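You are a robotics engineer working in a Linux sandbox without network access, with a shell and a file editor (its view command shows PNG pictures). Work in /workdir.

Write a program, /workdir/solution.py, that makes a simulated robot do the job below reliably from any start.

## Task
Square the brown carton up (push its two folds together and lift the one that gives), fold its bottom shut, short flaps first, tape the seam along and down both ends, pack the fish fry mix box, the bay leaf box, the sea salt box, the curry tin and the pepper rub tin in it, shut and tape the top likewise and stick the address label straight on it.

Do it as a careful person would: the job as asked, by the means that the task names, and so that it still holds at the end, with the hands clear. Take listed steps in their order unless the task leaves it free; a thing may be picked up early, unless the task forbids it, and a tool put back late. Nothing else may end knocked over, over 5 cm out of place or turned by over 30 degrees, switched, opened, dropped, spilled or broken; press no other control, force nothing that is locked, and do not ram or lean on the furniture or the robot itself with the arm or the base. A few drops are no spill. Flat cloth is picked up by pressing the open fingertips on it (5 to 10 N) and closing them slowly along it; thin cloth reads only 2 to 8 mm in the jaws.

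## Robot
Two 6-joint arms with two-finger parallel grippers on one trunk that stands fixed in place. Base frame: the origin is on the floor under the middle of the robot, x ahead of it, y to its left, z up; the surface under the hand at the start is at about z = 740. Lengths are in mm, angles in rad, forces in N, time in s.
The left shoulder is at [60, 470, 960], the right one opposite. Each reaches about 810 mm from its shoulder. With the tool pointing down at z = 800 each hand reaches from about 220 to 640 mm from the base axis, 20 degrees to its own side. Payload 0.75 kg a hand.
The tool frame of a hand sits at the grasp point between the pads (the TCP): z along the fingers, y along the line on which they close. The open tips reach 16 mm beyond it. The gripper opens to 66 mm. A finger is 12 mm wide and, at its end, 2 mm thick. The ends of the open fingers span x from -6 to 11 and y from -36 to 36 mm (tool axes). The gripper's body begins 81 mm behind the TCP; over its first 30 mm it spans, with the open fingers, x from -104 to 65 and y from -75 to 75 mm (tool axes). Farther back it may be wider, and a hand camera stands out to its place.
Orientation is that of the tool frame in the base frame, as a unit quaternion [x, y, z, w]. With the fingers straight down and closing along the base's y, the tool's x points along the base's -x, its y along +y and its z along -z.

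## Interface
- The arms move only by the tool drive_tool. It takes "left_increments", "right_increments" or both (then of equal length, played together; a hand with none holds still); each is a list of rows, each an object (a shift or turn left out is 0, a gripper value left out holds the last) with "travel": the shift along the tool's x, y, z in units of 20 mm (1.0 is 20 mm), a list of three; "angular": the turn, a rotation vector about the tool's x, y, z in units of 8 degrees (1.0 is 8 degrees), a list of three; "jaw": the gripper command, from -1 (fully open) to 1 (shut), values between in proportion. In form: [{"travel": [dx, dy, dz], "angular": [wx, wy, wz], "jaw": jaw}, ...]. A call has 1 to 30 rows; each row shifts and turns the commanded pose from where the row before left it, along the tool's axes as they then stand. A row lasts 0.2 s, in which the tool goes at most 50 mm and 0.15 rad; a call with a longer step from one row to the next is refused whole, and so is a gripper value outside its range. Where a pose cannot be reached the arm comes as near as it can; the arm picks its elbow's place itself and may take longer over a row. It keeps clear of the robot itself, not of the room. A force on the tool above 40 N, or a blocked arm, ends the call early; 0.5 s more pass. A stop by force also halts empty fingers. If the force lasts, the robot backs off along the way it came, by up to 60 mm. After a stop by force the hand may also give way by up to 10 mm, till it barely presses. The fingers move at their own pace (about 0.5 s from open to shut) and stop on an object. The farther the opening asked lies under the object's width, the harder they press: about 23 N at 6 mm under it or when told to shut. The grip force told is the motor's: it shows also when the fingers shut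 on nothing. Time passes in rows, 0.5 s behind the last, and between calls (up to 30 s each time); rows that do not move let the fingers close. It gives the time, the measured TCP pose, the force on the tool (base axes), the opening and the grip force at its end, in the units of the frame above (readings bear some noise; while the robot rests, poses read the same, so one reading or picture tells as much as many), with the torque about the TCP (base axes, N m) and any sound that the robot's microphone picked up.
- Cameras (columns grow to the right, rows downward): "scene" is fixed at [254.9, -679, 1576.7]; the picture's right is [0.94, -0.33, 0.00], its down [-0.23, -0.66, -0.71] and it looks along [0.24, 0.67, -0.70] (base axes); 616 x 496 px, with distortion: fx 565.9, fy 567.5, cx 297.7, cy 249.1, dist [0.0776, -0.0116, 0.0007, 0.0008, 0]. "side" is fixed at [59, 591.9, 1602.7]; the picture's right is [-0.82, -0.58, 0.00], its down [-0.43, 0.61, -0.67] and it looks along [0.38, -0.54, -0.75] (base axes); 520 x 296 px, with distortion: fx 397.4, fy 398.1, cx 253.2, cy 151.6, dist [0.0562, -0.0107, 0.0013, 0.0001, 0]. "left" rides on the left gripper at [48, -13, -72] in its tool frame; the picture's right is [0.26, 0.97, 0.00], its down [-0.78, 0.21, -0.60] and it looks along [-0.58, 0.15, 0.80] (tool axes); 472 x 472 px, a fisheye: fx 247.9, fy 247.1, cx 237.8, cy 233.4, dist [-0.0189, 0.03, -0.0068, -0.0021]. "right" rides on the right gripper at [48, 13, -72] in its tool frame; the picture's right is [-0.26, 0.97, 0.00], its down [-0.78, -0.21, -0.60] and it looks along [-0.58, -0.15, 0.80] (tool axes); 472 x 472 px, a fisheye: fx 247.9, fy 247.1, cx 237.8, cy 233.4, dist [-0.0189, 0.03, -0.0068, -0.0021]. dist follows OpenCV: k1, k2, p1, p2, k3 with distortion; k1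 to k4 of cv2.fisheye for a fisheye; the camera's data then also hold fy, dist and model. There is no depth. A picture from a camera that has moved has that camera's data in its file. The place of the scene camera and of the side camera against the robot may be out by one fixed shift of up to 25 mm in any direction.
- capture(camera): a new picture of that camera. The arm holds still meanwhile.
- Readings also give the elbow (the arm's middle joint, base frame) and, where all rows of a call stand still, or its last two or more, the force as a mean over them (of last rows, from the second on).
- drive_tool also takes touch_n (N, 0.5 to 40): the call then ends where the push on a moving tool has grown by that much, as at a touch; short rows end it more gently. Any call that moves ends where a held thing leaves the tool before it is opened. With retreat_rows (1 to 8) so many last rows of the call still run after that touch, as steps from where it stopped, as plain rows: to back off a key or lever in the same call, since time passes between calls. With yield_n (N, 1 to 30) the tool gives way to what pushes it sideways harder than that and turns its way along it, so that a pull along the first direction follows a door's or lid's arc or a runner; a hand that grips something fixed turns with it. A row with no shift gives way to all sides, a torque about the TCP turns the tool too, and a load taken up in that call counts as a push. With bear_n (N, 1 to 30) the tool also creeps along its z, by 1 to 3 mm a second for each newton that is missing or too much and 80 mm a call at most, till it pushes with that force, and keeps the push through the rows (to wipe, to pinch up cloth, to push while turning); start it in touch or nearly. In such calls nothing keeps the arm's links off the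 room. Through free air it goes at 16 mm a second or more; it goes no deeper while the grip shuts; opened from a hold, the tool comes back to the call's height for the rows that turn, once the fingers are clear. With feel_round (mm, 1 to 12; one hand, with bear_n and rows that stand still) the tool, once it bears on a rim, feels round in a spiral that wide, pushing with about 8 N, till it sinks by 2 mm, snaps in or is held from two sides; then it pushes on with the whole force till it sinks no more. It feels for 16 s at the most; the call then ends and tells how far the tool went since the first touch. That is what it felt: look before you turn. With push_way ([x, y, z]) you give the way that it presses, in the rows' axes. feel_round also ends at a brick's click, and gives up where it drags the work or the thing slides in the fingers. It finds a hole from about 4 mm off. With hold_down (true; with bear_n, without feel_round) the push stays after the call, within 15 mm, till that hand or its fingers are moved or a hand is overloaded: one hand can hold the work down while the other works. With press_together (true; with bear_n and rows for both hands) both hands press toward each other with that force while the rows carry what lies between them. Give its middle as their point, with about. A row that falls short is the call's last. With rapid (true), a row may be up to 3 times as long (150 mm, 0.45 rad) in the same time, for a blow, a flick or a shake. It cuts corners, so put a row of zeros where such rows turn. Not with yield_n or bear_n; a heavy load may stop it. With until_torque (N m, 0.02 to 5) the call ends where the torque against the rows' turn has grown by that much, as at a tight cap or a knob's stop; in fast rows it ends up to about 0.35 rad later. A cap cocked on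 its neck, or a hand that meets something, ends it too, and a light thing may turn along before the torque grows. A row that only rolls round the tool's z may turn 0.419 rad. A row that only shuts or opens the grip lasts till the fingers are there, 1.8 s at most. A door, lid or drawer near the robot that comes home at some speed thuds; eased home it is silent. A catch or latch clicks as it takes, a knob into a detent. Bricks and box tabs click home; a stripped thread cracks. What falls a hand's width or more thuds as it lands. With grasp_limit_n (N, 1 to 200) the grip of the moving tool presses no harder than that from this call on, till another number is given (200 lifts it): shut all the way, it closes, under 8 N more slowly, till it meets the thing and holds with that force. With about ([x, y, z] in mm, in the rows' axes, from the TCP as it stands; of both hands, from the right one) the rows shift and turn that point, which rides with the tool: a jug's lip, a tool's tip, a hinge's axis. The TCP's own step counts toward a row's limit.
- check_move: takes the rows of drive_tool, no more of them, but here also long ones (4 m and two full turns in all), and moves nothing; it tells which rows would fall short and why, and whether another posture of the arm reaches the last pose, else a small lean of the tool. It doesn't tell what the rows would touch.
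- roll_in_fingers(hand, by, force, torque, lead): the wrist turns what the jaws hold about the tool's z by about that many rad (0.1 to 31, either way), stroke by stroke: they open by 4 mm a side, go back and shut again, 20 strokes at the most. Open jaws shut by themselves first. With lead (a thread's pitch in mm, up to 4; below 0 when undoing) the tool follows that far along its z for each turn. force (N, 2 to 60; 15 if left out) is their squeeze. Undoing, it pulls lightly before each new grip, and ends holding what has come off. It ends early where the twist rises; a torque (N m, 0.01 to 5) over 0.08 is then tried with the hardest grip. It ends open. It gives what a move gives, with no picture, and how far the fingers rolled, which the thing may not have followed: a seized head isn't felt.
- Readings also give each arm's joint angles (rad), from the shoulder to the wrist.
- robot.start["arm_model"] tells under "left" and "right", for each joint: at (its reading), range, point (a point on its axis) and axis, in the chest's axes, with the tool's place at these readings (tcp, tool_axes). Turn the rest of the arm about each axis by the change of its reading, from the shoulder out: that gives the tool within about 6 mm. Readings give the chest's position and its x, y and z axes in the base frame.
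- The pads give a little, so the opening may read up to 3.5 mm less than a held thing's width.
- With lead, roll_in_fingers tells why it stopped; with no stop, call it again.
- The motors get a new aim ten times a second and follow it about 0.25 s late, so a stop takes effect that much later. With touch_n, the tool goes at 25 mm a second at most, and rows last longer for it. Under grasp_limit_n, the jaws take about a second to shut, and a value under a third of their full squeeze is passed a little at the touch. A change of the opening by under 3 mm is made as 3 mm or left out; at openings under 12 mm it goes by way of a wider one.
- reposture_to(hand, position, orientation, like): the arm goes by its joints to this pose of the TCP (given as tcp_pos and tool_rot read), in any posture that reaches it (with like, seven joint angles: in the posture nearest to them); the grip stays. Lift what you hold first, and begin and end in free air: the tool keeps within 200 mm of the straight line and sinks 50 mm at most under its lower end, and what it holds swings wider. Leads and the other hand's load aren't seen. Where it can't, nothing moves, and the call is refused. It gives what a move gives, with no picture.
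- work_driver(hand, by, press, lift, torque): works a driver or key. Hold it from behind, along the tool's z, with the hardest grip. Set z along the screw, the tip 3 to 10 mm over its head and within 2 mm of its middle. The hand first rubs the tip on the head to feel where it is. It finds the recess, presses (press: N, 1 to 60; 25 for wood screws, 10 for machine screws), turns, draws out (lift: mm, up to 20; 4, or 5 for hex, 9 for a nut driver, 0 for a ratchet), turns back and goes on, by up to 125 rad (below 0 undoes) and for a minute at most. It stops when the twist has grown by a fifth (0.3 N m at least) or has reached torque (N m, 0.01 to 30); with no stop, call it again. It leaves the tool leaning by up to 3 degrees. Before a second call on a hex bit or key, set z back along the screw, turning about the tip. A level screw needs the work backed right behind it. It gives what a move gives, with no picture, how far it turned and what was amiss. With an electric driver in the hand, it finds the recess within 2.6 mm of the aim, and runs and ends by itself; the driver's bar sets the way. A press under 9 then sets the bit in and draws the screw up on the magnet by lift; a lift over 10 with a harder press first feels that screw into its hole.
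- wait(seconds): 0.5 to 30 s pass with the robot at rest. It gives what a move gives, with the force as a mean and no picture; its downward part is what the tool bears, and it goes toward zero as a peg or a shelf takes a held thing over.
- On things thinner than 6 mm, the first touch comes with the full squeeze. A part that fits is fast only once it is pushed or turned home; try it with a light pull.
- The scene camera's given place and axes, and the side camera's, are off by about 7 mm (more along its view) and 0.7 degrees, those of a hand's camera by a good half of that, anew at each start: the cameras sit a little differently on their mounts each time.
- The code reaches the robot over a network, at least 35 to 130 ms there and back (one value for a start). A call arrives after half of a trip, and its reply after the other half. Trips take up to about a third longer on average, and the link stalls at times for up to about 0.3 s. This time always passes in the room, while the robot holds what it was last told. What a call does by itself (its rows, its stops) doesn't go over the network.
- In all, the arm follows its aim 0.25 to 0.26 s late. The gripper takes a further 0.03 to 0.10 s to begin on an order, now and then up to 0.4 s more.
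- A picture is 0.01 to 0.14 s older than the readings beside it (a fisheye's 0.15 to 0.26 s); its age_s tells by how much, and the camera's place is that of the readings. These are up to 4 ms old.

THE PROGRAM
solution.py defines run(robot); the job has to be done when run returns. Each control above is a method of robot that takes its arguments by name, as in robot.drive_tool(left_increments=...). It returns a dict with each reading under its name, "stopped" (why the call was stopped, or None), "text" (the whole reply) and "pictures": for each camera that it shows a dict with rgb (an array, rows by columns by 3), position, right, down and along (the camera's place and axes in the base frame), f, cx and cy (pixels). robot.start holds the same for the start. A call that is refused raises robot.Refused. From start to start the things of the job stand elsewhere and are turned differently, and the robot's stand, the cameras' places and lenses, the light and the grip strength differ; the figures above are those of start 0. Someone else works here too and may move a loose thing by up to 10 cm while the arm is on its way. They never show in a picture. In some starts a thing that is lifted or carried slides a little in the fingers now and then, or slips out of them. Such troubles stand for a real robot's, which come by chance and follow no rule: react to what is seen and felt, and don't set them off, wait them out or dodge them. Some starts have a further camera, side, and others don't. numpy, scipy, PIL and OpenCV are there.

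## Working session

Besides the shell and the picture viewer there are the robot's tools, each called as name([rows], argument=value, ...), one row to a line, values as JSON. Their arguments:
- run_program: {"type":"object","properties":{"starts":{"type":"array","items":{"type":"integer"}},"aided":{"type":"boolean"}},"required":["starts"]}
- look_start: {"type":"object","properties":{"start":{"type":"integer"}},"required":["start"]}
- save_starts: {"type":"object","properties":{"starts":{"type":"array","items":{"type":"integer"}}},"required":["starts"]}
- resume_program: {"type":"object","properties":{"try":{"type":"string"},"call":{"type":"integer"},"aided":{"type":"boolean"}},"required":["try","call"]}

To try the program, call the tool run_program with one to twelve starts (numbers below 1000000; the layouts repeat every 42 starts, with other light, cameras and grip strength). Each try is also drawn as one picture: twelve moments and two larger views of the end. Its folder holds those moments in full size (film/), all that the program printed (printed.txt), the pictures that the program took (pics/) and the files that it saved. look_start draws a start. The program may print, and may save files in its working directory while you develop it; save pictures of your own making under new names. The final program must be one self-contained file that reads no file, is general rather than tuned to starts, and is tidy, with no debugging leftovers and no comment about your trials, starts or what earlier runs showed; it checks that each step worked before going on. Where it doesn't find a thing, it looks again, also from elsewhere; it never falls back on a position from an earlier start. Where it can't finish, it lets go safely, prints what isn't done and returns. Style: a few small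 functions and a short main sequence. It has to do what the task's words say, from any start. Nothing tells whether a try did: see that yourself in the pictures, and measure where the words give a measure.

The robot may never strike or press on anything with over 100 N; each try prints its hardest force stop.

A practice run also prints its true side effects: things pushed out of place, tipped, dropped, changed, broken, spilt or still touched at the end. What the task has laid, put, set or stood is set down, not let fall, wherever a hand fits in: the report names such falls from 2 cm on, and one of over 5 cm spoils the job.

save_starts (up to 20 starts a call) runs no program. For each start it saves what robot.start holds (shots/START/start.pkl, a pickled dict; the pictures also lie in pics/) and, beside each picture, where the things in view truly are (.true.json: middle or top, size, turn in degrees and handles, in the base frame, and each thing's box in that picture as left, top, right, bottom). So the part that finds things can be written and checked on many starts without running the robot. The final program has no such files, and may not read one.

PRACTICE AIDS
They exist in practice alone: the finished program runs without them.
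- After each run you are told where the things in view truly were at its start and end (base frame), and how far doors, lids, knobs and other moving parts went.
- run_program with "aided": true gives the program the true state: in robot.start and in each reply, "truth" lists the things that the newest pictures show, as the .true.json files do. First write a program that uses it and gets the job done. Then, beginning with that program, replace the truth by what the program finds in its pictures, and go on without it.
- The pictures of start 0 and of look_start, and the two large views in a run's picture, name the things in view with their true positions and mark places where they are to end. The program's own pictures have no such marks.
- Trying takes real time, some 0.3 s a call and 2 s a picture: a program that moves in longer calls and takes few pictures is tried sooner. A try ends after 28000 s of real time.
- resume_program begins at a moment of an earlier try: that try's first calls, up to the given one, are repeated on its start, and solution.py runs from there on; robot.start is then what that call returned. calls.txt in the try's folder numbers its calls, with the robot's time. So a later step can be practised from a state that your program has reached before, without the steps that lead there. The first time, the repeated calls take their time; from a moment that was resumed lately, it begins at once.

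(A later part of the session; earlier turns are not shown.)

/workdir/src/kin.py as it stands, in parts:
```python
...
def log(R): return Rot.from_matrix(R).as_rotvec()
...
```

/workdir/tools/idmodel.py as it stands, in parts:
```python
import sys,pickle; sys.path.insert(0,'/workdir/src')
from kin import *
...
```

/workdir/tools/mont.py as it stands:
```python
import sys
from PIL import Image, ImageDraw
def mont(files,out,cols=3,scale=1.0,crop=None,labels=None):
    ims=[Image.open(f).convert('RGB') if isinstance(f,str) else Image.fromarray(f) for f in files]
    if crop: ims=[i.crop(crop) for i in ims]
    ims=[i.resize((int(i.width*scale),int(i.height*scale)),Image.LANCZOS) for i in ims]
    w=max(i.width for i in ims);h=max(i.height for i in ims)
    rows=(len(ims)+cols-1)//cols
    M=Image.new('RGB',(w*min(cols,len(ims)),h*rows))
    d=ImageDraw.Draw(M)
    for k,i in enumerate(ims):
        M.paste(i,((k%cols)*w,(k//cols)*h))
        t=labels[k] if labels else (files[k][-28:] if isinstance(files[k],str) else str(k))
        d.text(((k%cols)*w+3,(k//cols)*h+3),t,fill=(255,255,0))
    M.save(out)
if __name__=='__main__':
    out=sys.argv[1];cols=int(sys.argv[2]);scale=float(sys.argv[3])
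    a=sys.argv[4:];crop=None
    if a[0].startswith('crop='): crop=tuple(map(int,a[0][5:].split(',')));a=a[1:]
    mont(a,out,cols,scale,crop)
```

View /workdir/v/a.png

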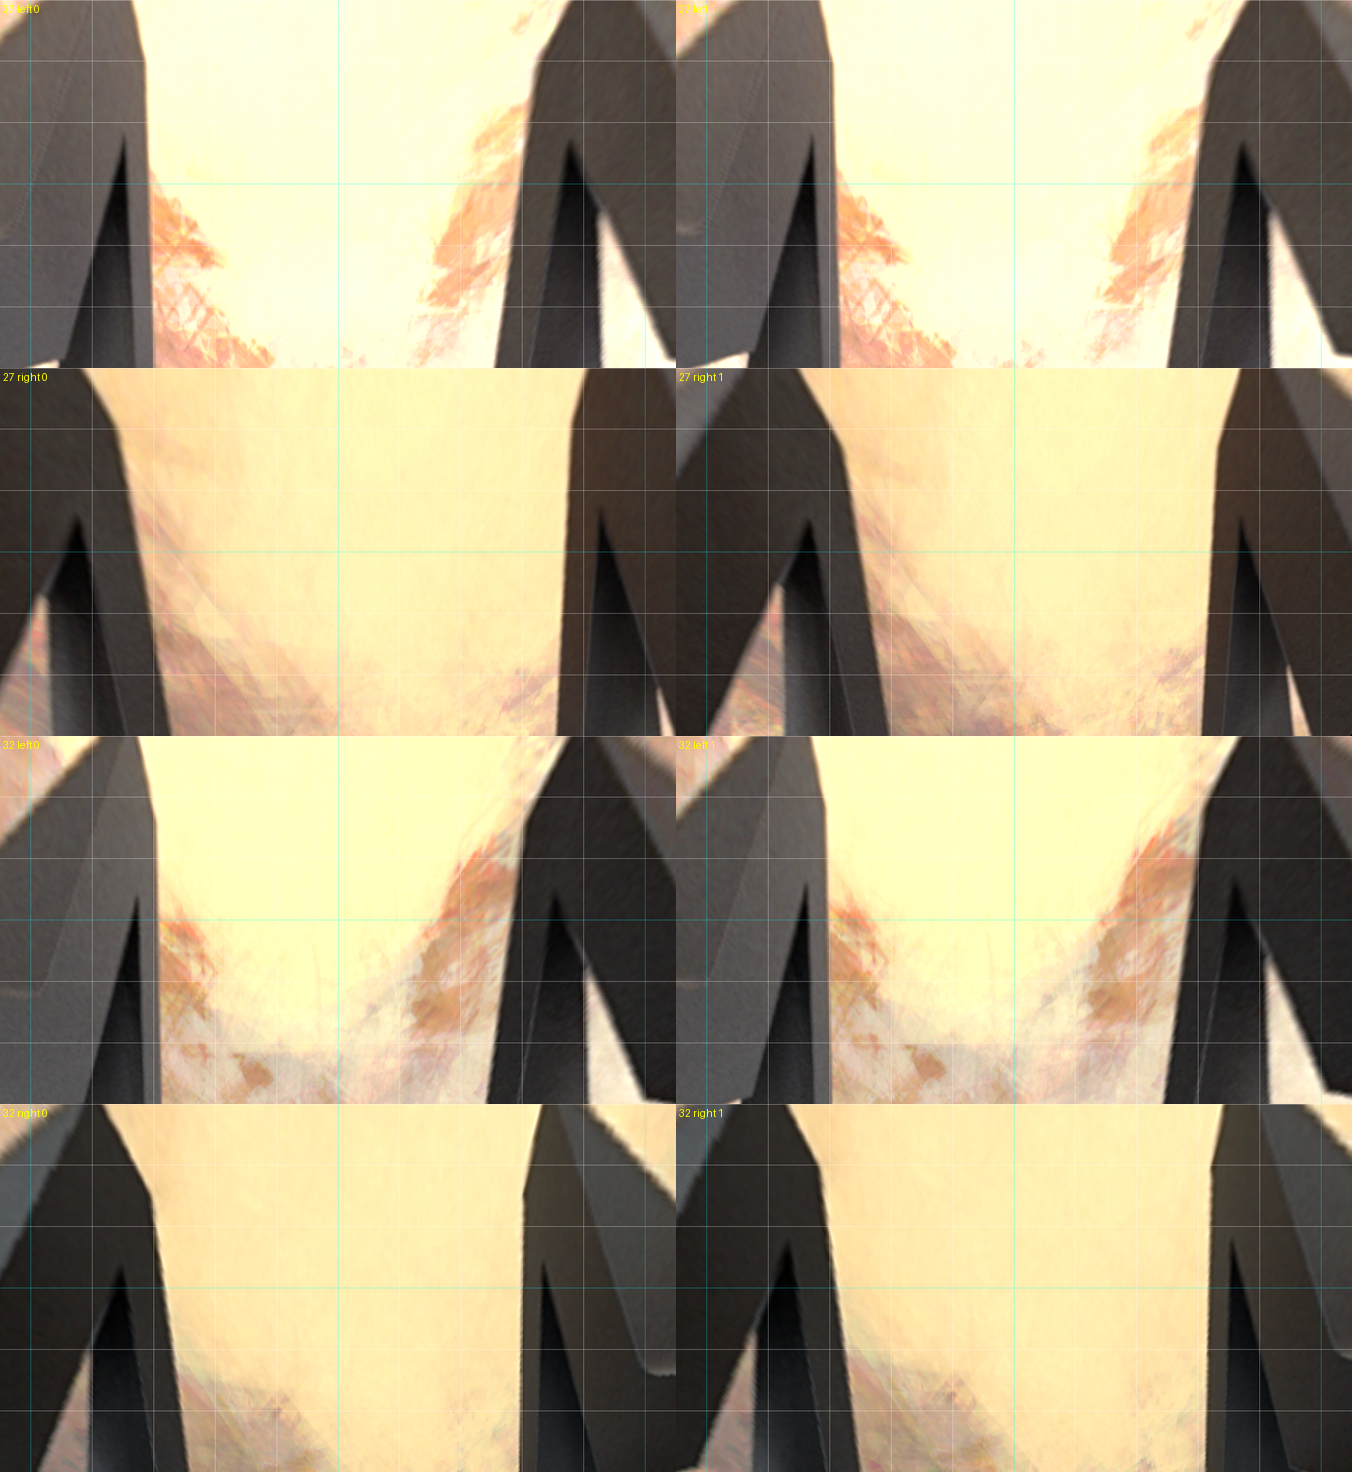

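```bash
cd /workdir
mkdir -p exp; mv src/x0.py exp/; mv src/kin.py tools/kin.py; sed -i "s#/workdir/src#/workdir/tools#" tools/id*.py
cat > src/00_geometry.py <<'E'
"""Set up, pack, tape and label a carton with two arms."""
import cv2
import numpy as np
from scipy.ndimage import map_coordinates
from scipy.optimize import least_squares
from scipy.spatial.transform import Rotation

X, Y, Z = np.eye(3)
DEG = np.pi / 180
TABLE = 740.0


class Failed(Exception):
    """A step did not work and cannot be put right."""


# ---------------------------------------------------------------- geometry

def unit(v):
    return np.asarray(v, float) / np.linalg.norm(v)


def rot(vector):
    return cv2.Rodrigues(np.array(vector, float))[0]


def rotvec(R):
    return Rotation.from_matrix(R[:3, :3]).as_rotvec()


def pose(p=(0, 0, 0), R=np.eye(3)):
    T = np.eye(4)
    T[:3, :3], T[:3, 3] = R, p
    return T


def shift(x=0.0, y=0.0, z=0.0):
    return pose((x, y, z))


def turn(axis, angle, about=(0, 0, 0)):
    R = rot(np.asarray(axis, float) * angle)
    return pose(about - R @ about, R)


def inv(T):
    return pose(-T[:3, :3].T @ T[:3, 3], T[:3, :3].T)


def apply(T, points):
    return np.asarray(points, float) @ T[:3, :3].T + T[:3, 3]


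def placed(x, y, yaw, z=TABLE):
    return pose((x, y, z), rot(Z * yaw))


def yaw_of(T):
    return np.arctan2(T[1, 0], T[0, 0])


def wrap(angle, period=2 * np.pi):
    return (angle + period / 2) % period - period / 2


def tool(p, along, closing, point=(0, 0, 0)):
    """Tool pose with the fingers `along`, closing along `closing` and the tool's `point` at p."""
    z = unit(along)
    y = unit(closing - z * (z @ closing))
    R = np.column_stack([np.cross(y, z), y, z])
    return pose(p - R @ point, R)


def between(A, B, t):
    R = A[:3, :3] @ rot(rotvec(inv(A) @ B) * t)
    return pose(A[:3, 3] + t * (B - A)[:3, 3], R)


def gap(A, B):
    """Distance and angle between two poses."""
    return np.linalg.norm((A - B)[:3, 3]), np.linalg.norm(rotvec(inv(A) @ B))


def skew(v):
    return np.array([[0, -v[2], v[1]], [v[2], 0, -v[0]], [-v[1], v[0], 0]])

E
cat > src/10_arm.py <<'E'

# ---------------------------------------------------------------- arms

LOW = np.array([-3.054, -1.815, 0.035, -3.054, -1.833, -3.054])
HIGH = np.array([3.054, 1.222, 3.107, 3.054, 2.199, 3.054])
UPPER_ARM, ELBOW_SET, FOREARM, HAND = np.hypot(60, 300), np.arctan2(60, 300), 300.0, 199.7
REST = np.array([0.6, 0.4, 1.6, 0.0, 1.2, 0.0])
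# Spread of the calibration terms: joint zeros, joint scales, droop, base shift and tilt, camera shift and tilt.
SPREAD = np.r_[np.array([0.6, 0.6, 0.6, 2, 2, 2]) * DEG, [0.5 * DEG] * 6, [0.2 * DEG] * 4,
               [3.0] * 3, [0.3 * DEG] * 3, 2.5, 2.5, 6.0, [0.4 * DEG] * 3]


class Arm:
    """One arm: kinematics, its calibration and the pose that it was last told."""

    def __init__(self, name, side, reply):
        self.name, self.side = name, side
        self.shoulder = np.array([60.0, 470.0 * side, 960.0])
        self.terms = np.zeros(len(SPREAD))
        self.update(reply)
        self.aim = self.read

    def update(self, reply):
        def value(key):
            return np.array(reply[f"{self.name}_{key}"], float)
        self.read = pose(value("tcp_pos"), Rotation.from_quat(value("tool_rot")).as_matrix())
        self.q = np.delete(value("joint angles"), 2)
        self.force, self.opening = value("contact_force"), float(value("opening"))

    def chain(self, q):
        """Tool pose, and a point and the axis of each joint."""
        R, points, axes = np.eye(3), [self.shoulder], []
        links = ((0, 0, 0), (60, 0, 300), (0, 0, FOREARM), (0, 0, 0), (0, 0, 0), (0, 0, HAND))
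        roll = -self.side * Z
        for angle, axis, link in zip(q, (roll, Y, Y, roll, Y, roll), links):
            axes.append(R @ axis)
            R = R @ rot(axis * angle)
            points.append(points[-1] + R @ link)
        return pose(points[-1], R), np.array(points[:-1]), np.array(axes)

    def solve(self, T, flipped=False):
        """Joint angles for a tool pose, or None beyond the arm's reach."""
        w = T[:3, 3] - HAND * T[:3, 2] - self.shoulder
        c = (w @ w - UPPER_ARM ** 2 - FOREARM ** 2) / (2 * UPPER_ARM * FOREARM)
        if abs(c) > 1:
            return None
        yaw, bend, s = np.arctan2(w[1], w[0]), np.arccos(c), -1 if flipped else 1
        lean = np.arctan2(np.hypot(w[0], w[1]), w[2]) - np.arctan2(FOREARM * np.sin(bend), UPPER_ARM + FOREARM * c)
        M = (rot(Z * yaw) @ rot(Y * (lean + bend))).T @ T[:3, :3]
        return np.array([-self.side * yaw, lean - ELBOW_SET, bend + ELBOW_SET,
                         -self.side * np.arctan2(s * M[1, 2], s * M[0, 2]), s * np.arccos(np.clip(M[2, 2], -1, 1)),
                         -self.side * np.arctan2(s * M[2, 1], -s * M[2, 0])])

    def slack(self, T):
        """How far (rad) a pose stays from joint limits, full stretch and a straight wrist."""
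        q = self.solve(T)
        if q is None:
            return -1.0
        return min((q - LOW).min(), (HIGH - q).min(), q[2] - 0.4, q[4] - 0.2)

    def basis(self, q):
        """Effect of each calibration term on the tool (shift at the TCP, turn), without the camera's terms."""
        T, points, axes = self.chain(q)
        J = np.vstack([np.cross(axes, T[:3, 3] - points).T, axes.T])
        masses = ((0.8, 0.3 * points[1] + 0.7 * points[2], 2), (0.75, (points[2] + points[3]) / 2, 4),
                  (0.85, apply(T, (-8, 0, -115)), 6))
        load = np.array([sum(np.cross(p - points[j], -0.00981 * m * Z) @ axes[j] for m, p, n in masses if j < n)
                         for j in range(6)])
        base = np.block([[np.eye(3), -skew(T[:3, 3] - self.shoulder)], [np.zeros((3, 3)), np.eye(3)]])
        return np.hstack([J, J * (q - REST), (J * load)[:, 1:5], base])

    def corrected(self, read, q):
        """True tool pose for a pose that the motors read."""
        error = self.basis(q) @ self.terms[:-6]
        return pose(read[:3, 3] + error[:3], rot(error[3:]) @ read[:3, :3])

    def as_read(self, T):
        """Pose that the motors read when the tool truly is at T."""
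        read = T
        for _ in range(2):
            q = self.solve(read)
            if q is None:
                raise Failed(f"the {self.name} arm cannot reach {np.round(T[:3, 3])}")
            error = self.basis(q) @ self.terms[:-6]
            read = pose(T[:3, 3] - error[:3], rot(-error[3:]) @ T[:3, :3])
        return read

    @property
    def pose(self):
        return self.corrected(self.read, self.q)

    @property
    def goal(self):
        """True pose that belongs to the commanded one."""
        return self.corrected(self.aim, self.q)


def jaw_for(opening):
    return float(np.clip(1 - opening / 33.0, -1, 1))


class Rig:
    """The robot: moves in true poses of the base frame, and takes pictures."""

    def __init__(self, robot):
        self.robot, self.reply = robot, robot.start
        self.left, self.right = Arm("left", 1, robot.start), Arm("right", -1, robot.start)
        self.arms = (self.left, self.right)
        self.fixed = {name: np.eye(4) for name in ("scene", "side") if name in robot.start["pictures"]}

    def note(self, reply):
        self.reply = reply
        for arm in self.arms:
            arm.update(reply)
        return reply["stopped"]

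    def play(self, aims, openings=None, **options):
        """Send one commanded pose per row for each arm in `aims`. Returns why it stopped, if it did."""
        for first in range(0, len(next(iter(aims.values()))), 30):
            rows = {}
            for arm, path in aims.items():
                rows[arm.name + "_increments"] = part = []
                for T in path[first:first + 30]:
                    step, arm.aim = inv(arm.aim) @ T, T
                    part.append({"travel": list(step[:3, 3] / 20), "angular": list(rotvec(step) / (8 * DEG))})
                if openings and arm in openings:
                    part[0]["jaw"] = jaw_for(openings[arm])
            stopped = self.note(self.robot.drive_tool(**rows, **options))
            if stopped:
                for arm in aims:
                    arm.aim = arm.read
                return stopped
        return None

    def move(self, ways, speed=150, openings=None, **options):
        """Go straight through the waypoints of each arm (equally many), at `speed` mm/s at most."""
        ways = {arm: [arm.aim] + [arm.as_read(T) for T in (way if isinstance(way, list) else [way])]
                for arm, way in ways.items()}
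        aims = {arm: [] for arm in ways}
        for k in range(1, len(next(iter(ways.values())))):
            gaps = np.max([gap(way[k - 1], way[k]) for way in ways.values()], axis=0)
            count = int(np.ceil(max(gaps[0] / (0.2 * speed), gaps[1] / min(0.14, speed / 900), 1e-3)))
            for arm, way in ways.items():
                aims[arm] += [between(way[k - 1], way[k], (i + 1) / count) for i in range(count)]
        return self.play(aims, openings, **options)

    def swing(self, goals, openings=None):
        """Go to a pose of each arm evenly by its joints."""
        ends = {arm: (arm.solve(arm.aim), arm.solve(arm.as_read(T))) for arm, T in goals.items()}
        count = 2
        while True:
            aims = {arm: [arm.chain(a + (b - a) * t)[0] for t in np.linspace(0, 1, count + 1)]
                    for arm, (a, b) in ends.items()}
            worst = np.max([gap(A, B) for path in aims.values() for A, B in zip(path, path[1:])], axis=0)
            need = max(worst[0] / 42, worst[1] / 0.14)
            if need <= 1:
                return self.play({arm: path[1:] for arm, path in aims.items()}, openings)
            count = int(count * need) + 1

    def settle(self, goals, within=1.2):
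        """Take out what friction and droop leave between the tools and their goals."""
        for _ in range(4):
            aims = {}
            for arm, T in goals.items():
                off, angle = gap(arm.pose, T)
                if off > within or angle > 0.8 * DEG:
                    step = inv(arm.pose) @ T
                    aims[arm] = [arm.aim @ between(np.eye(4), step, min(0.9, 30 / off, 0.12 / angle))]
            if not aims or self.play(aims):
                return

    def grip(self, openings, **options):
        return self.play({arm: [arm.aim] * 3 for arm in openings}, openings, **options)

    def look(self, camera):
        """A new picture of a fixed camera (by name) or of an arm's camera."""
        name = camera if isinstance(camera, str) else camera.name
        view = View(self.robot.capture(camera=name)["pictures"][name])
        return view.moved(self.fixed[name] @ view.T) if name in self.fixed else view.on(camera)

E
cat > src/20_vision.py <<'E'

# ---------------------------------------------------------------- pictures

class View:
    """A picture with its camera."""

    def __init__(self, picture):
        self.rgb = np.asarray(picture["rgb"])
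        axes = np.column_stack([picture[key] for key in ("right", "down", "along")])
        self.T = pose(picture["position"], Rotation.from_matrix(axes).as_matrix())
        self.focal = np.array([picture["f"], picture.get("fy", picture["f"])], float)
        self.centre = np.array([picture["cx"], picture["cy"]], float)
        self.dist = np.array(picture.get("dist", np.zeros(5)), float)
        self.fisheye = picture.get("model") == "fisheye"

    def moved(self, T):
        view = object.__new__(View)
        view.__dict__.update(self.__dict__, T=T)
        return view

    def on(self, arm):
        """The same picture with its camera where the arm's calibration puts it."""
        self.given, self.read, self.q, self.opening = self.T, arm.read, arm.q, arm.opening
        return self.recalibrated(arm)

    def recalibrated(self, arm):
        self.tool = arm.corrected(self.read, self.q)
        return self.moved(self.tool @ inv(self.read) @ self.given @ pose(arm.terms[-6:-3], rot(arm.terms[-3:])))

    def project(self, points):
        x, y, z = np.moveaxis((np.asarray(points, float) - self.T[:3, 3]) @ self.T[:3, :3], -1, 0)
        k = self.dist
        if self.fisheye:
            r = np.hypot(x, y) + 1e-9
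            t = np.arctan2(r, z)
            scale = np.minimum(t, 1.5) * np.polyval([*k[3::-1], 1], np.minimum(t, 1.2) ** 2) / r
            u, v = x * scale, y * scale
        else:
            x, y = np.clip(x / np.maximum(z, 1), -2, 2), np.clip(y / np.maximum(z, 1), -2, 2)
            r2 = np.minimum(x * x + y * y, 1.5)
            scale = np.polyval([k[4], k[1], k[0], 1], r2)
            u = x * scale + 2 * k[2] * x * y + k[3] * (r2 + 2 * x * x)
            v = y * scale + 2 * k[3] * x * y + k[2] * (r2 + 2 * y * y)
        return np.stack([u, v], -1) * self.focal + self.centre

    def inside(self, pixels, margin=3):
        ok = ((pixels >= margin) & (pixels < np.array(self.rgb.shape[1::-1]) - margin)).all(-1)
        return ok & (np.linalg.norm(pixels - self.centre, axis=-1) < 252) if self.fisheye else ok

    def rays(self, pixels):
        K = np.array([[self.focal[0], 0, self.centre[0]], [0, self.focal[1], self.centre[1]], [0, 0, 1]])
        undistort = cv2.fisheye.undistortPoints if self.fisheye else cv2.undistortPoints
        flat = undistort(np.array(pixels, float).reshape(-1, 1, 2), K, self.dist).reshape(-1, 2)
        return np.c_[flat, np.ones(len(flat))] @ self.T[:3, :3].T

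    def on_level(self, pixels, z):
        rays = self.rays(pixels)
        return self.T[:3, 3] + rays * ((z - self.T[2, 3]) / rays[:, 2:])

    def sample(self, image, pixels):
        """Values of an image of this view's size at pixels given in an array of two or three dimensions."""
        grid = np.asarray(pixels, np.float32).reshape(len(pixels), -1, 2)
        values = cv2.remap(image, grid[..., 0], grid[..., 1], cv2.INTER_LINEAR)
        return values.reshape(pixels.shape[:-1] + image.shape[2:])

E
cat > src/30_calibrate.py <<'E'

# ---------------------------------------------------------------- the flat carton and self-calibration

def flat_edges():
    """Points on the flat carton's top face: place, inward direction, and kind (0 rim, 1 slot, 2 crease)."""
    lines = []
    for s in (1, -1):
        lines += [((-110, s * 131.5, 6.9), (42, s * 131.5, 12.7), -s * Y, 0),
                  ((58, s * 135.5, 13.5), (282, s * 135.5, 13), -s * Y, 0),
                  ((287, s * 55, 12.5), (287, s * 130, 12.5), -X, 0),
                  ((-117, s * 55, 6.5), (-117, s * 125, 6.5), X, 0),
                  ((50, s * 55, 13), (50, s * 125, 13), X, 1),
                  ((-110, s * 46.5, 6.9), (42, s * 46.5, 12.7), Y, 2),
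                  ((58, s * 50.5, 13.5), (282, s * 50.5, 13), Y, 2)]
    points = np.vstack([np.linspace(a, b, 14) for a, b, _, _ in lines])
    return points, np.repeat([line[2] for line in lines], 14, 0), np.repeat([line[3] for line in lines], 14)


def profiles(view, image, points, inward, along, reach):
    """An image sampled across edges: the profiles, their offsets, and the pixels with their normals."""
    pixels = view.project(points)
    tangent = view.project(points + along) - pixels
    tangent /= np.linalg.norm(tangent, axis=1, keepdims=True) + 1e-9
    normal = tangent[:, ::-1] * [-1, 1]
    normal *= np.where((normal * (view.project(points + inward) - pixels)).sum(1) < 0, -1, 1)[:, None]
    offsets = np.arange(-reach - 2, reach + 2.01, 0.25)
    across = pixels[:, None] + offsets[:, None] * normal[:, None]
    values = np.mean([view.sample(image, across + d * tangent[:, None]) for d in range(-2, 3)], axis=0)
    return values, offsets[8:-8], pixels, normal


def gripper_mask(view):
    """Where a picture is dull and grey, as the robot is."""
    rgb = cv2.GaussianBlur(view.rgb, (0, 0), 1).astype(np.float32)
    dull = (rgb[..., 0] - rgb[..., 2] < 12) & (rgb[..., 1] < 150)
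    return cv2.dilate(cv2.morphologyEx(dull.astype(np.uint8), cv2.MORPH_OPEN, np.ones((7, 7))), np.ones((9, 9)))


def sight_flat(view, flat, reach):
    """Camera pose relative to the flat carton, with the information matrix of (shift, turn), or None."""
    grey = cv2.GaussianBlur(view.rgb[..., :2].mean(-1).astype(np.float32), (0, 0), 0.7)
    hidden, (points, inward, kind) = gripper_mask(view), flat_edges()
    start, x = inv(flat) @ view.T, np.zeros(6)

    def camera(x):
        return view.moved(pose(start[:3, 3] + x[:3], rot(x[3:]) @ start[:3, :3]))

    card = np.median(view.sample(grey, camera(x).project(points + 25 * inward)))
    for reach in [r for r in (26, 22, 18, 12, 8, 4, 2.5, 2.5) if r <= reach]:
        values, offsets, pixels, normal = profiles(camera(x), grey, points, inward, np.cross(inward, Z), reach)
        step = (values[:, 12:-4] - values[:, 4:-12]) * ((values[:, 16:] > 0.75 * card) | (reach <= 4))
        line = (values[:, :-16] + values[:, 16:]) / 2 - values[:, 8:-8]
        score = np.where((kind == 0)[:, None], step, line)
        found = pixels + offsets[score.argmax(1), None] * normal
        ok = (score.max(1) > np.where(kind == 2, 3, 18)) & view.inside(found) & ((kind == 0) | (reach <= 4))
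        ok &= view.sample(hidden, found) == 0
        if ok.sum() < 20:
            return None
        fit = least_squares(
            lambda x: np.r_[((camera(x).project(points[ok]) - found[ok]) * normal[ok]).sum(1), x[:3] / 30, x[3:] / 0.1],
            x, loss="cauchy", f_scale=max(0.4, reach / 6), x_scale=[1, 1, 1, 0.003, 0.003, 0.003])
        x = fit.x
    if (abs(fit.fun) < 0.7).sum() < max(70, 0.7 * ok.sum()):
        return None
    return camera(x).T, fit.jac.T @ fit.jac


def solve_calibration(rig, sights, flat):
    """Fit both arms' terms and the flat carton's place to the sights. Returns the place and each sight's misfit."""
    n = len(SPREAD)
    floor = np.diag([0.7] * 3 + [0.1 * DEG] * 3) ** 2
    for _ in range(4):
        H = np.diag(np.r_[SPREAD, SPREAD, 100, 100, 1] ** -2.0)
        g = -H @ np.r_[rig.left.terms, rig.right.terms, 0, 0, 0]
        misfits = []
        for arm, view, relative, information in sights:
            believed, seen = view.recalibrated(arm).T, flat @ relative
            error = np.r_[(seen - believed)[:3, 3], rotvec(seen @ inv(believed))]
            lever = np.block([[np.eye(3), -skew((believed - view.tool)[:3, 3])], [np.zeros((3, 3)), np.eye(3)]])
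            A = np.zeros((6, 2 * n + 3))
            first = rig.arms.index(arm) * n
            A[:, first:first + n] = np.hstack([lever @ arm.basis(view.q), np.kron(np.eye(2), believed[:3, :3])])
            A[:2, -3:-1], A[:, -1] = -np.eye(2), -np.r_[np.cross(Z, (seen - flat)[:3, 3]), Z]
            B = np.kron(np.eye(2), flat[:3, :3])
            W = np.linalg.inv(B @ np.linalg.inv(information) @ B.T * 0.5 + floor)
            misfits.append(np.sqrt(error @ W @ error / 6))
            H, g = H + A.T @ W @ A, g + A.T @ W @ error
        step = np.linalg.solve(H, g)
        rig.left.terms, rig.right.terms = rig.left.terms + step[:n], rig.right.terms + step[n:2 * n]
        flat = placed(*(flat[:2, 3] + step[-3:-1]), yaw_of(flat) + step[-1])
    return flat, np.array(misfits)


def gaze(eye, target, roll):
    """Tool pose that aims the hand's camera from about `eye` at `target`; at roll 0 the camera is uppermost."""
    along = unit(np.subtract(target, eye))
    return tool(eye, along, np.cross(along, Z)) @ turn(Z, roll) @ turn(Y, 0.5) @ shift(-48, 0, 72)


def calibration_poses(arm, target):
    """Varied poses, high over the table, from which the hand's camera sees the whole flat carton."""
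    poses = []
    for x, y, z, roll in ((380, 200, 1130, 0), (330, 330, 1030, -50), (470, 260, 1050, -80), (430, 150, 1150, -130),
                          (300, 220, 1060, 40), (400, 310, 1000, 80), (470, 210, 1100, 120), (340, 150, 1130, 150),
                          (420, 250, 1020, 20), (300, 290, 1120, -20)):
        eye = np.array([x, arm.side * y + 0.5 * target[1], z])
        poses.append(gaze(eye, target, arm.side * roll * DEG))
    return poses


def calibrate(rig, flat):
    """Find the arms' and cameras' errors from views of the flat carton. Returns the carton's place."""
    sights = []
    middle = apply(flat, (85, 0, 0))
    for k, poses in enumerate(zip(*[calibration_poses(arm, middle) for arm in rig.arms])):
        goals = {arm: T for arm, T in zip(rig.arms, poses) if arm.slack(T) > 0.1}
        if goals:
            rig.swing(goals)
            rig.note(rig.robot.wait(seconds=0.5))
        for arm in goals:
            view = rig.look(arm)
            sight = sight_flat(view, flat, 26 if k < 3 else 12)
            if sight:
                sights.append((arm, view, *sight))
                flat, misfits = solve_calibration(rig, sights, flat)
    print("misfits", np.round(misfits, 1))
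    for name in rig.fixed:
        view = rig.look(name)
        sight = sight_flat(view, flat, 22)
        if sight:
            rig.fixed[name] = flat @ sight[0] @ inv(view.T)
    return flat

E
cat > src/dev.py <<'E'

# ---- DEV HARNESS
import pickle, base64, time, traceback
np.set_printoptions(precision=1, suppress=True, linewidth=200)
class Tap:
    def __init__(s, robot, n0=0):
        s.r=robot; s.n=n0; s.start=robot.start; s.Refused=robot.Refused; s.truth={}; s.t=robot.start.get('time_s'); s.keep(robot.start); s.log=[]
    def keep(s, rep):
        s.now={t['name']:t for t in rep.get('truth',[])}
        s.truth.update(s.now); s.t=rep.get('time_s',s.t)
    def __getattr__(s, name):
        def f(**kw):
            rep=getattr(s.r,name)(**kw); s.n+=1; s.keep(rep)
            s.log.append((s.n,name,{k:v for k,v in rep.items() if k not in('pictures','text')}))
            if rep.get('stopped'): print('  [%d] STOPPED'%s.n, rep['stopped'])
            extra=[l for l in rep.get('text','').split('\n') if l and not l.startswith(('time_s','left_','right_','chest','taken','left joints','right joints','stopped'))]
            if extra: print('  [%d]'%s.n, ' | '.join(extra)[:260])
            return rep
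        return f
def save(rig, job, tag=''):
    st=dict(arms={a.name:{k:v for k,v in a.__dict__.items()} for a in rig.arms}, rig={k:v for k,v in rig.__dict__.items() if k not in('robot','reply','left','right','arms')}, job=dict(job.__dict__), truth=rig.robot.truth)
    pickle.dump(st,open('state_%d.pkl'%rig.robot.n,'wb')); print('== CHECKPOINT',tag,'call',rig.robot.n,'t',rig.robot.t)
class Bag: pass
def boot(robot):
    if STATE is None: return Rig(Tap(robot)), (Job() if 'Job' in globals() else Bag())
    st=pickle.loads(base64.b64decode(STATE)); tap=Tap(robot,CALL0); tap.truth={**st['truth'],**tap.truth}
    rig=object.__new__(Rig); rig.robot=tap; rig.reply=robot.start
    for n in('left','right'):
        a=object.__new__(Arm); a.__dict__.update(st['arms'][n]); setattr(rig,n,a)
    rig.arms=(rig.left,rig.right); rig.__dict__.update(st['rig']); job=Job() if 'Job' in globals() else Bag(); job.__dict__.update(st['job'])
    return rig, job
def true_place(rig,name):
    t=rig.robot.truth[name]; return placed(*t['centre'][:2],t['yaw']*DEG)
def tell(rig,tag=''):
    T=rig.robot.now; c=T.get('brown carton',{})
    ab=lambda n:''.join(w[0] for w in n.split()[2:]).upper()
    print('[%d] %s'%(rig.robot.n,tag),'C',c.get('centre'),c.get('yaw'),c.get('tilt'),' '.join('%s=%d'%(ab(n),t['now']) for n,t in sorted(T.items()) if 'now' in t and n.startswith('brown')),
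          '| L',rig.left.pose[:3,3],rig.left.force,rig.left.opening,'R',rig.right.pose[:3,3],rig.right.force,rig.right.opening)
def snap(rig,*cams):
    return [rig.look(c) for c in (cams or ('scene',))]
def run(robot):
    rig,job=boot(robot)
    try: experiment(rig,job)
    except Exception: traceback.print_exc(); print(traceback.format_exc()[-900:])
    pickle.dump(rig.robot.log,open('log.pkl','wb'))
E
cat > tools/build.py <<'E'
#!/usr/bin/env python3
# build.py [exp/file.py [run_dir call]]  -> solution.py  (no args: final program)
import sys,glob,base64
src=''.join(open(f).read() for f in sorted(glob.glob('/workdir/src/[0-9]*.py')))
if len(sys.argv)>1:
    st='None';c=0
    if len(sys.argv)>2:
        c=int(sys.argv[3]); st=repr(base64.b64encode(open(f'/workdir/runs/{sys.argv[2]}/state_{c}.pkl','rb').read()).decode())
    src+=open('/workdir/src/dev.py').read()+f'\nSTATE={st}\nCALL0={c}\n'+open(sys.argv[1]).read()
compile(src,'s','exec'); open('/workdir/solution.py','w').write(src)
E
cat > tools/lib.py <<'E'
import glob,json,pickle,sys
from PIL import Image
sys.path.insert(0,'/workdir/tools')
from mont import mont
for _f in sorted(glob.glob('/workdir/src/[0-9]*.py')): exec(compile(open(_f).read(),_f,'exec'))
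np.set_printoptions(precision=2,suppress=True,linewidth=200)
class Fake:
    def __init__(s,n=0): s.start=pickle.load(open(f'/workdir/shots/{n}/start.pkl','rb'))
def loadpic(path):
    d=json.load(open(path.replace('.png','.json'))); d['rgb']=np.array(Image.open(path).convert('RGB')); return d
E
python3 - <<'E'
import sys; sys.path.insert(0,'/workdir/tools')
from lib import *
rig=Rig(Fake())
for tg in([400,-130,740],[500,-30,740],[330,-200,740]):
  for a in rig.arms:
    print(a.name,[round(a.slack(T),2) for T in calibration_poses(a,np.array(tg))])
for a in rig.arms:
  for T in calibration_poses(a,np.array([400,-130,740])): print(a.solve(T),T[:3,3],T[:3,2])
E
```

```text
left [np.float64(0.64), np.float64(0.5), np.float64(0.39), np.float64(0.48), np.float64(0.67), np.float64(0.66), -1.0, np.float64(0.02), np.float64(0.72), np.float64(0.27)]
right [np.float64(0.88), np.float64(0.4), np.float64(0.68), np.float64(0.92), np.float64(0.72), np.float64(0.54), np.float64(-0.02), np.float64(0.34), np.float64(0.75), np.float64(0.58)]
left [np.float64(0.25), np.float64(0.2), np.float64(0.1), np.float64(0.4), np.float64(0.44), np.float64(0.82), -1.0, np.float64(0.58), np.float64(0.88), np.float64(0.01)]
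right [np.float64(0.26), np.float64(0.36), np.float64(0.14), np.float64(0.51), np.float64(0.43), np.float64(0.8), np.float64(0.02), np.float64(0.6), np.float64(0.87), np.float64(0.02)]
left [np.float64(0.85), np.float64(0.58), np.float64(0.54), np.float64(0.4), np.float64(0.84), np.float64(0.56), -1.0, -1.0, np.float64(0.59), np.float64(0.45)]
right [np.float64(0.58), np.float64(0.53), np.float64(0.91), np.float64(0.03), np.float64(0.88), np.float64(0.36), np.float64(0.07), np.float64(0.26), np.float64(0.41), np.float64(0.7)]
[0.57 0.1  1.84 1.25 0.84 1.49] [ 383.18   92.87 1054.48] [ 0.07 -0.89 -0.46]
[ 0.56 -0.13  2.61  2.48  0.73  1.1 ] [335.95 198.02 975.54] [ 0.52 -0.81 -0.26]
[0.5  0.17 1.91 1.3  0.59 2.5 ] [449.59 135.83 990.25] [ 0.31 -0.78 -0.54]
[ 0.93  0.48  0.88 -0.17  1.41 -1.56] [ 418.06   41.58 1076.11] [ 0.34 -0.19 -0.92]
[0.6  0.08 2.16 1.59 0.87 0.53] [322.8  104.79 993.32] [-0.   -0.92 -0.39]
[ 0.31  0.54  1.56  1.07  1.54 -0.12] [407.49 174.91 949.8 ] [-0.47 -0.77 -0.43]
None [ 462.48   88.77 1034.66] [-0.49 -0.24 -0.84]
[0.87 0.76 0.42 0.28 1.98 0.14] [ 356.71   39.27 1058.46] [-0.21 -0.14 -0.97]
[0.37 0.51 1.74 1.46 1.31 0.66] [418.81 125.22 957.45] [-0.22 -0.94 -0.25]
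[ 0.64 -0.36  2.44  1.87  0.47  1.33] [ 312.38  171.45 1053.17] [ 0.41 -0.86 -0.32]
[ 0.26 -0.12  1.98  0.88  1.08  1.62] [ 383.12 -243.94 1046.13] [ 0.11  0.73 -0.67]
[-0.06 -0.34  2.71  1.67  0.84  1.5 ] [ 338.58 -339.7   964.  ] [ 0.57  0.71 -0.43]
[0.15 0.05 2.01 0.97 0.88 2.35] [ 447.14 -283.48  977.6 ] [ 0.26  0.68 -0.68]
[ 0.77  0.1   1.47 -0.27  1.28 -1.93] [ 416.76 -194.98 1066.86] [ 0.38  0.02 -0.92]
[ 0.23 -0.22  2.39  1.2   0.93  0.83] [ 324.71 -255.72  982.41] [ 0.15  0.8  -0.58]
[ 0.05  0.45  1.66  0.76  1.66 -0.17] [ 407.49 -316.85  936.36] [-0.47  0.66 -0.58]
[ 0.46  0.77  0.58  0.18  2.22 -0.52] [ 459.12 -237.32 1022.87] [-0.43 -0.05 -0.9 ]
[0.66 0.33 1.19 0.19 1.86 0.22] [ 359.59 -193.84 1048.41] [-0.3  -0.   -0.95]
[0.07 0.38 1.82 1.04 1.45 0.7 ] [ 418.1  -273.2   944.25] [-0.26  0.84 -0.48]
[ 0.07 -0.63  2.53  1.16  0.83  1.81] [ 314.22 -316.59 1043.77] [ 0.5   0.71 -0.49]
```

```bash
cd /workdir; cat > exp/sq1.py <<'E'
TIP=np.array([4,0,16.])
def experiment(rig,job):
    L,R=rig.arms
    if STATE is None:
        t0=time.time()
        job.flat=calibrate(rig,true_place(rig,'brown carton'))
        print('flat',job.flat[:3,3],yaw_of(job.flat)/DEG,time.time()-t0); print(L.terms/SPREAD); print(R.terms/SPREAD)
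        save(rig,job,'calibrated')
    F=job.flat
    def hand(s,a,z,lean):
        return F@tool(np.array([a,0,z]),(s*np.sin(lean*DEG),0,-np.cos(lean*DEG)),-s*Y,(-2,0,16))
    print(L.solve(hand(1,-130,0,20)),R.solve(hand(-1,300,0,20)))
    rig.swing({L:hand(1,-132,150,20),R:hand(-1,302,150,20)})
    g={L:hand(1,-130,10,20),R:hand(-1,300,10,20)}
    rig.move(g); rig.settle(g); tell(rig,'above'); snap(rig,L,R)
    g={L:hand(1,-130,4,20),R:hand(-1,300,4,20)}
    rig.move(g); rig.settle(g); tell(rig,'down'); save(rig,job,'down')
    for d in(6,10,13):
        rig.move({L:hand(1,-130+d,4,20),R:hand(-1,300-d,4,20)},speed=20); tell(rig,d)
    for th in(5,10,15,22,30,45,60):
        rig.move({L:hand(1,-117,4,20+th/3),R:hand(-1,117+170*np.cos(th*DEG),-2+170*np.sin(th*DEG),20+th/3)},speed=40); tell(rig,th)
        if th in(15,45): snap(rig,'scene',R)
E
python3 tools/build.py exp/sq1.py; cat > tools/last.sh <<'E'
#!/bin/bash
# print printed.txt of the newest run(s)
n=$(ls /workdir/runs | tail -1 | cut -d_ -f1); for d in /workdir/runs/${n}_*; do echo "## $d"; cut -c1-${1:-260} $d/printed.txt; done
E
chmod +x tools/last.sh
```

```text
(no output)
```

run_program(starts=[27], aided=true)

```text
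start 27: the program ran to its end; ended at 77 s after 66 calls; force stops 0; side effects: parcel fry mix is still touched; picture: runs/006_start27/film.png
truly, at the start (base frame, mm): brown carton middle [395.0, -45.0, 742.0], turned -90.0 degrees; fish fry mix box middle [375.0, 275.0, 772.0], turned 135.0 degrees; brown carton inside top [350.0, -45.0, 828.0], turned -90.0 degrees; bay leaf box middle [482.0, 306.0, 767.0], turned 135.0 degrees; sea salt box middle [483.0, 446.0, 769.0], turned 135.0 degrees; curry tin middle [412.0, 383.0, 772.0], turned 132.0 degrees; pepper rub tin middle [554.0, 368.0, 772.0], turned 132.0 degrees; address label middle [639.0, -430.0, 815.0], turned -90.0 degrees; brown carton front bottom flap middle [301.0, -45.0, 742.0], turned to 0.0 degrees (shut 90.0, open 0.0); brown carton left bottom flap middle [305.0, -10.0, 749.0], turned to 0.0 degrees (shut 90.0, open 0.0); brown carton left wall middle [395.0, -10.0, 749.0], turned to 2.0 degrees (shut 90.0, open 0.0); brown carton back bottom flap middle [301.0, -215.0, 752.0], turned to 0.0 degrees (shut 90.0, open 0.0); brown carton back wall middle [395.0, -215.0, 752.0], turned to 178.0 degrees (shut 90.0, open 0.0); seasoning board middle [445.0, 339.0, 746.0], turned 132.0 degrees; brown carton left top flap middle [485.0, -10.0, 749.0], turned to 0.0 degrees (shut 90.0, open 0.0); brown carton front top flap middle [489.0, -45.0, 742.0], turned to 0.0 degrees (shut 90.0, open 0.0)
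truly, at the end (base frame, mm): brown carton middle [401.0, -52.0, 742.0], turned -90.0 degrees; fish fry mix box middle [376.0, 270.0, 782.0], turned 139.0 degrees; brown carton inside top [356.0, -52.0, 828.0], turned -90.0 degrees; bay leaf box middle [483.0, 306.0, 767.0], turned 136.0 degrees; sea salt box middle [483.0, 446.0, 769.0], turned 136.0 degrees; curry tin middle [412.0, 383.0, 772.0], turned 133.0 degrees; pepper rub tin middle [554.0, 368.0, 772.0], turned 133.0 degrees; address label middle [639.0, -430.0, 815.0], turned -90.0 degrees; brown carton left wall middle [401.0, -17.0, 749.0], turned to 2.0 degrees (shut 90.0, open 0.0); brown carton left top flap middle [491.0, -16.0, 749.0], turned to 0.0 degrees (shut 90.0, open 0.0); brown carton left bottom flap middle [311.0, -17.0, 749.0], turned to 0.0 degrees (shut 90.0, open 0.0); brown carton back wall middle [401.0, -222.0, 752.0], turned to 178.0 degrees (shut 90.0, open 0.0); brown carton front top flap middle [495.0, -52.0, 742.0], turned to 0.0 degrees (shut 90.0, open 0.0); brown carton front bottom flap middle [307.0, -52.0, 742.0], turned to 0.1 degrees (shut 90.0, open 0.0); brown carton back bottom flap middle [307.0, -222.0, 752.0], turned to 0.0 degrees (shut 90.0, open 0.0); brown carton back top flap middle [495.0, -221.0, 752.0], turned to 0.0 degrees (shut 90.0, open 0.0)
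truly, parts that move: brown carton front bottom flap turns from 90 (shut) to 0 (open) degrees: 0 at the start, 0 to 0.1 on the way, 0.1 at the end; brown carton left bottom flap turns from 90 (shut) to 0 (open) degrees: 0 at the start, 0 to 0 on the way, 0 at the end; brown carton left wall turns from 90 (shut) to 0 (open) degrees: 2 at the start, 2 to 2 on the way, 2 at the end; brown carton back bottom flap turns from 90 (shut) to 0 (open) degrees: 0 at the start, 0 to 0 on the way, 0 at the end; brown carton back wall turns from 90 (shut) to 0 (open) degrees: 178 at the start, 178 to 178 on the way, 178 at the end; brown carton left top flap turns from 90 (shut) to 0 (open) degrees: 0 at the start, 0 to 0 on the way, 0 at the end; brown carton front top flap turns from 90 (shut) to 0 (open) degrees: 0 at the start, 0 to 0 on the way, 0 at the end; brown carton back top flap turns from 90 (shut) to 0 (open) degrees: 0 at the start, 0 to 0 on the way, 0 at the end
   0.2 -0.5 -0.  -0.4 -0.1 -0.4 -0.4 -0.1  0.  -0.1  1.  -0.7 -1.   0.8  0.3 -0.4  0.2  0.5  0.4  0.2  0.7]
[-0.9  0.5  0.6  1.4  0.3  1.2 -0.1 -0.2 -0.8 -0.  -0.4 -0.1 -0.4 -0.4 -0.1 -0.1  0.1 -1.  -0.4  1.1  0.6 -0.5 -0.   0.3  2.1 -0.3  1.   1. ]
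== CHECKPOINT calibrated call 39 t 50.9
[0.8 0.7 1.6 0.4 0.6 2. ] [0.2 0.5 2.2 0.7 0.6 1.2]
[45] above C [395.0, -45.0, 742.0] -90.0 0 BBF=0 BW=178 FBF=0 FTF=0 LBF=0 LTF=0 LW=2 | L [392.3  88.7 765.7] [ 0.3 -0.3  3.5] 66.0 R [ 392.4 -348.1  764. ] [ 0.   1.3 -1.2] 66.0
[52] down C [397.0, -44.0, 743.0] -90.0 1 BBF=0 BTF=0 BW=178 FTF=0 LBF=0 LTF=0 LW=2 | L [396.   90.7 762.6] [-7.4 12.5 18. ] 66.0 R [ 394.6 -345.8  762.1] [-8.5 -1.9 25.6] 66.0
== CHECKPOINT down call 52 t 63.5
[53] 6 C [397.0, -44.0, 743.0] -90.0 1 BBF=0 BTF=0 BW=178 FTF=0 LBF=0 LTF=0 LW=2 | L [396.2  90.6 763. ] [-9.2 12.5  9.4] 66.0 R [ 394.9 -345.6  762.3] [-3.7 -7.5  9. ] 66.0
[54] 10 C [398.0, -44.0, 743.0] -90.0 1 BTF=0 BW=178 FBF=0 FTF=0 LBF=0 LTF=0 LW=2 | L [397.9  90.5 762.6] [-11.1  16.8  11.5] 66.0 R [ 394.9 -345.5  762.4] [ -5.3 -11.6  11.8] 66.0
[55] 13 C [399.0, -44.0, 743.0] -91.0 1 BTF=0 BW=178 FBF=0 FTF=0 LBF=0 LTF=0 LW=2 | L [399.   90.2 762.1] [-10.7  17.7  12.1] 66.0 R [ 395.1 -345.5  762.6] [ -6.7 -12.7  12.2] 66.0
[56] 5 C [402.0, -44.0, 742.0] -91.0 0 BBF=0 BTF=0 BW=178 FTF=0 LBF=0 LTF=0 LW=2 | L [403.1  86.6 761.8] [0.8 5.4 9.4] 66.0 R [ 396.  -340.7  766.6] [ 0.9 -5.5 -0.7] 66.0
[57] 10 C [401.0, -50.0, 742.0] -90.0 0 BBF=0 BTF=0 BW=178 FTF=0 LBF=0 LTF=0 LW=2 | L [400.4  78.3 762.4] [ 4.7 -2.6  6. ] 66.0 R [ 393.8 -328.3  780.7] [ 6.8  1.9 -4.9] 66.0
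[58] 15 C [401.0, -50.0, 742.0] -90.0 0 BBF=0 BTF=0 BW=178 FTF=0 LBF=0 LTF=0 LW=2 | L [400.2  78.5 762. ] [ 4.5 -1.6  5.9] 66.0 R [ 392.3 -325.   793.7] [ 5.3  1.6 -5.1] 66.0
[61] 22 C [401.0, -51.0, 742.0] -90.0 0 BBF=0 BTF=0 BW=178 FTF=0 LBF=0 LTF=0 LW=2 | L [400.3  79.2 762. ] [ 4.2 -1.7  3.5] 66.0 R [ 390.4 -319.2  811.8] [ 2.1  1.9 -5. ] 66.0
[62] 30 C [401.0, -51.0, 742.0] -90.0 0 BBF=0 BW=178 FBF=0 FTF=0 LBF=0 LTF=0 LW=2 | L [399.9  79.4 761.6] [ 4.7 -2.1  3.9] 66.0 R [ 387.9 -312.1  832.8] [-0.9 -0.8 -4.8] 66.0
[63] 45 C [401.0, -52.0, 742.0] -90.0 0 BBF=0 BTF=0 BW=178 FBF=0 FTF=0 LBF=0 LTF=0 LW=2 | L [398.4  72.2 771.5] [ 1.2 -3.1 14. ] 66.0 R [ 389.9 -287.6  868. ] [-1.6 -1.  -3.5] 66.0
[66] 60 C [401.0, -52.0, 742.0] -90.0 0 BBF=0 BTF=0 BW=178 FBF=0 FTF=0 LBF=0 LTF=0 LW=2 | L [402.8  65.4 786. ] [ 3.2 -6.9 23.4] 66.0 R [ 389.4 -255.1  892.9] [-0.9 -1.1 -4.2] 66.0
```

```bash
cd /workdir; tools/last.sh
```

```text
## /workdir/runs/006_start27
misfits [0.5 0.2 0.3 0.5 0.5 0.4 0.4 0.7 0.6 0.6 0.2 0.6 0.7 1.1 0.6 0.9 0.5]
flat [392.8 -44.  740. ] -89.83506046429632 54.595879793167114
[-0.7  0.3  0.5  0.5  0.6 -1.8  0.   0.2 -0.5 -0.  -0.4 -0.1 -0.4 -0.4 -0.1  0.  -0.1  1.  -0.7 -1.   0.8  0.3 -0.4  0.2  0.5  0.4  0.2  0.7]
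[-0.9  0.5  0.6  1.4  0.3  1.2 -0.1 -0.2 -0.8 -0.  -0.4 -0.1 -0.4 -0.4 -0.1 -0.1  0.1 -1.  -0.4  1.1  0.6 -0.5 -0.   0.3  2.1 -0.3  1.   1. ]
== CHECKPOINT calibrated call 39 t 50.9
[0.8 0.7 1.6 0.4 0.6 2. ] [0.2 0.5 2.2 0.7 0.6 1.2]
[45] above C [395.0, -45.0, 742.0] -90.0 0 BBF=0 BW=178 FBF=0 FTF=0 LBF=0 LTF=0 LW=2 | L [392.3  88.7 765.7] [ 0.3 -0.3  3.5] 66.0 R [ 392.4 -348.1  764. ] [ 0.   1.3 -1.2] 66.0
[52] down C [397.0, -44.0, 743.0] -90.0 1 BBF=0 BTF=0 BW=178 FTF=0 LBF=0 LTF=0 LW=2 | L [396.   90.7 762.6] [-7.4 12.5 18. ] 66.0 R [ 394.6 -345.8  762.1] [-8.5 -1.9 25.6] 66.0
== CHECKPOINT down call 52 t 63.5
[53] 6 C [397.0, -44.0, 743.0] -90.0 1 BBF=0 BTF=0 BW=178 FTF=0 LBF=0 LTF=0 LW=2 | L [396.2  90.6 763. ] [-9.2 12.5  9.4] 66.0 R [ 394.9 -345.6  762.3] [-3.7 -7.5  9. ] 66.0
[54] 10 C [398.0, -44.0, 743.0] -90.0 1 BTF=0 BW=178 FBF=0 FTF=0 LBF=0 LTF=0 LW=2 | L [397.9  90.5 762.6] [-11.1  16.8  11.5] 66.0 R [ 394.9 -345.5  762.4] [ -5.3 -11.6  11.8] 66.0
[55] 13 C [399.0, -44.0, 743.0] -91.0 1 BTF=0 BW=178 FBF=0 FTF=0 LBF=0 LTF=0 LW=2 | L [399.   90.2 762.1] [-10.7  17.7  12.1] 66.0 R [ 395.1 -345.5  762.6] [ -6.7 -12.7  12.2] 66.0
[56] 5 C [402.0, -44.0, 742.0] -91.0 0 BBF=0 BTF=0 BW=178 FTF=0 LBF=0 LTF=0 LW=2 | L [403.1  86.6 761.8] [0.8 5.4 9.4] 66.0 R [ 396.  -340.7  766.6] [ 0.9 -5.5 -0.7] 66.0
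[57] 10 C [401.0, -50.0, 742.0] -90.0 0 BBF=0 BTF=0 BW=178 FTF=0 LBF=0 LTF=0 LW=2 | L [400.4  78.3 762.4] [ 4.7 -2.6  6. ] 66.0 R [ 393.8 -328.3  780.7] [ 6.8  1.9 -4.9] 66.0
[58] 15 C [401.0, -50.0, 742.0] -90.0 0 BBF=0 BTF=0 BW=178 FTF=0 LBF=0 LTF=0 LW=2 | L [400.2  78.5 762. ] [ 4.5 -1.6  5.9] 66.0 R [ 392.3 -325.   793.7] [ 5.3  1.6 -5.1] 66.0
[61] 22 C [401.0, -51.0, 742.0] -90.0 0 BBF=0 BTF=0 BW=178 FTF=0 LBF=0 LTF=0 LW=2 | L [400.3  79.2 762. ] [ 4.2 -1.7  3.5] 66.0 R [ 390.4 -319.2  811.8] [ 2.1  1.9 -5. ] 66.0
[62] 30 C [401.0, -51.0, 742.0] -90.0 0 BBF=0 BW=178 FBF=0 FTF=0 LBF=0 LTF=0 LW=2 | L [399.9  79.4 761.6] [ 4.7 -2.1  3.9] 66.0 R [ 387.9 -312.1  832.8] [-0.9 -0.8 -4.8] 66.0
[63] 45 C [401.0, -52.0, 742.0] -90.0 0 BBF=0 BTF=0 BW=178 FBF=0 FTF=0 LBF=0 LTF=0 LW=2 | L [398.4  72.2 771.5] [ 1.2 -3.1 14. ] 66.0 R [ 389.9 -287.6  868. ] [-1.6 -1.  -3.5] 66.0
[66] 60 C [401.0, -52.0, 742.0] -90.0 0 BBF=0 BTF=0 BW=178 FBF=0 FTF=0 LBF=0 LTF=0 LW=2 | L [402.8  65.4 786. ] [ 3.2 -6.9 23.4] 66.0 R [ 389.4 -255.1  892.9] [-0.9 -1.1 -4.2] 66.0
```

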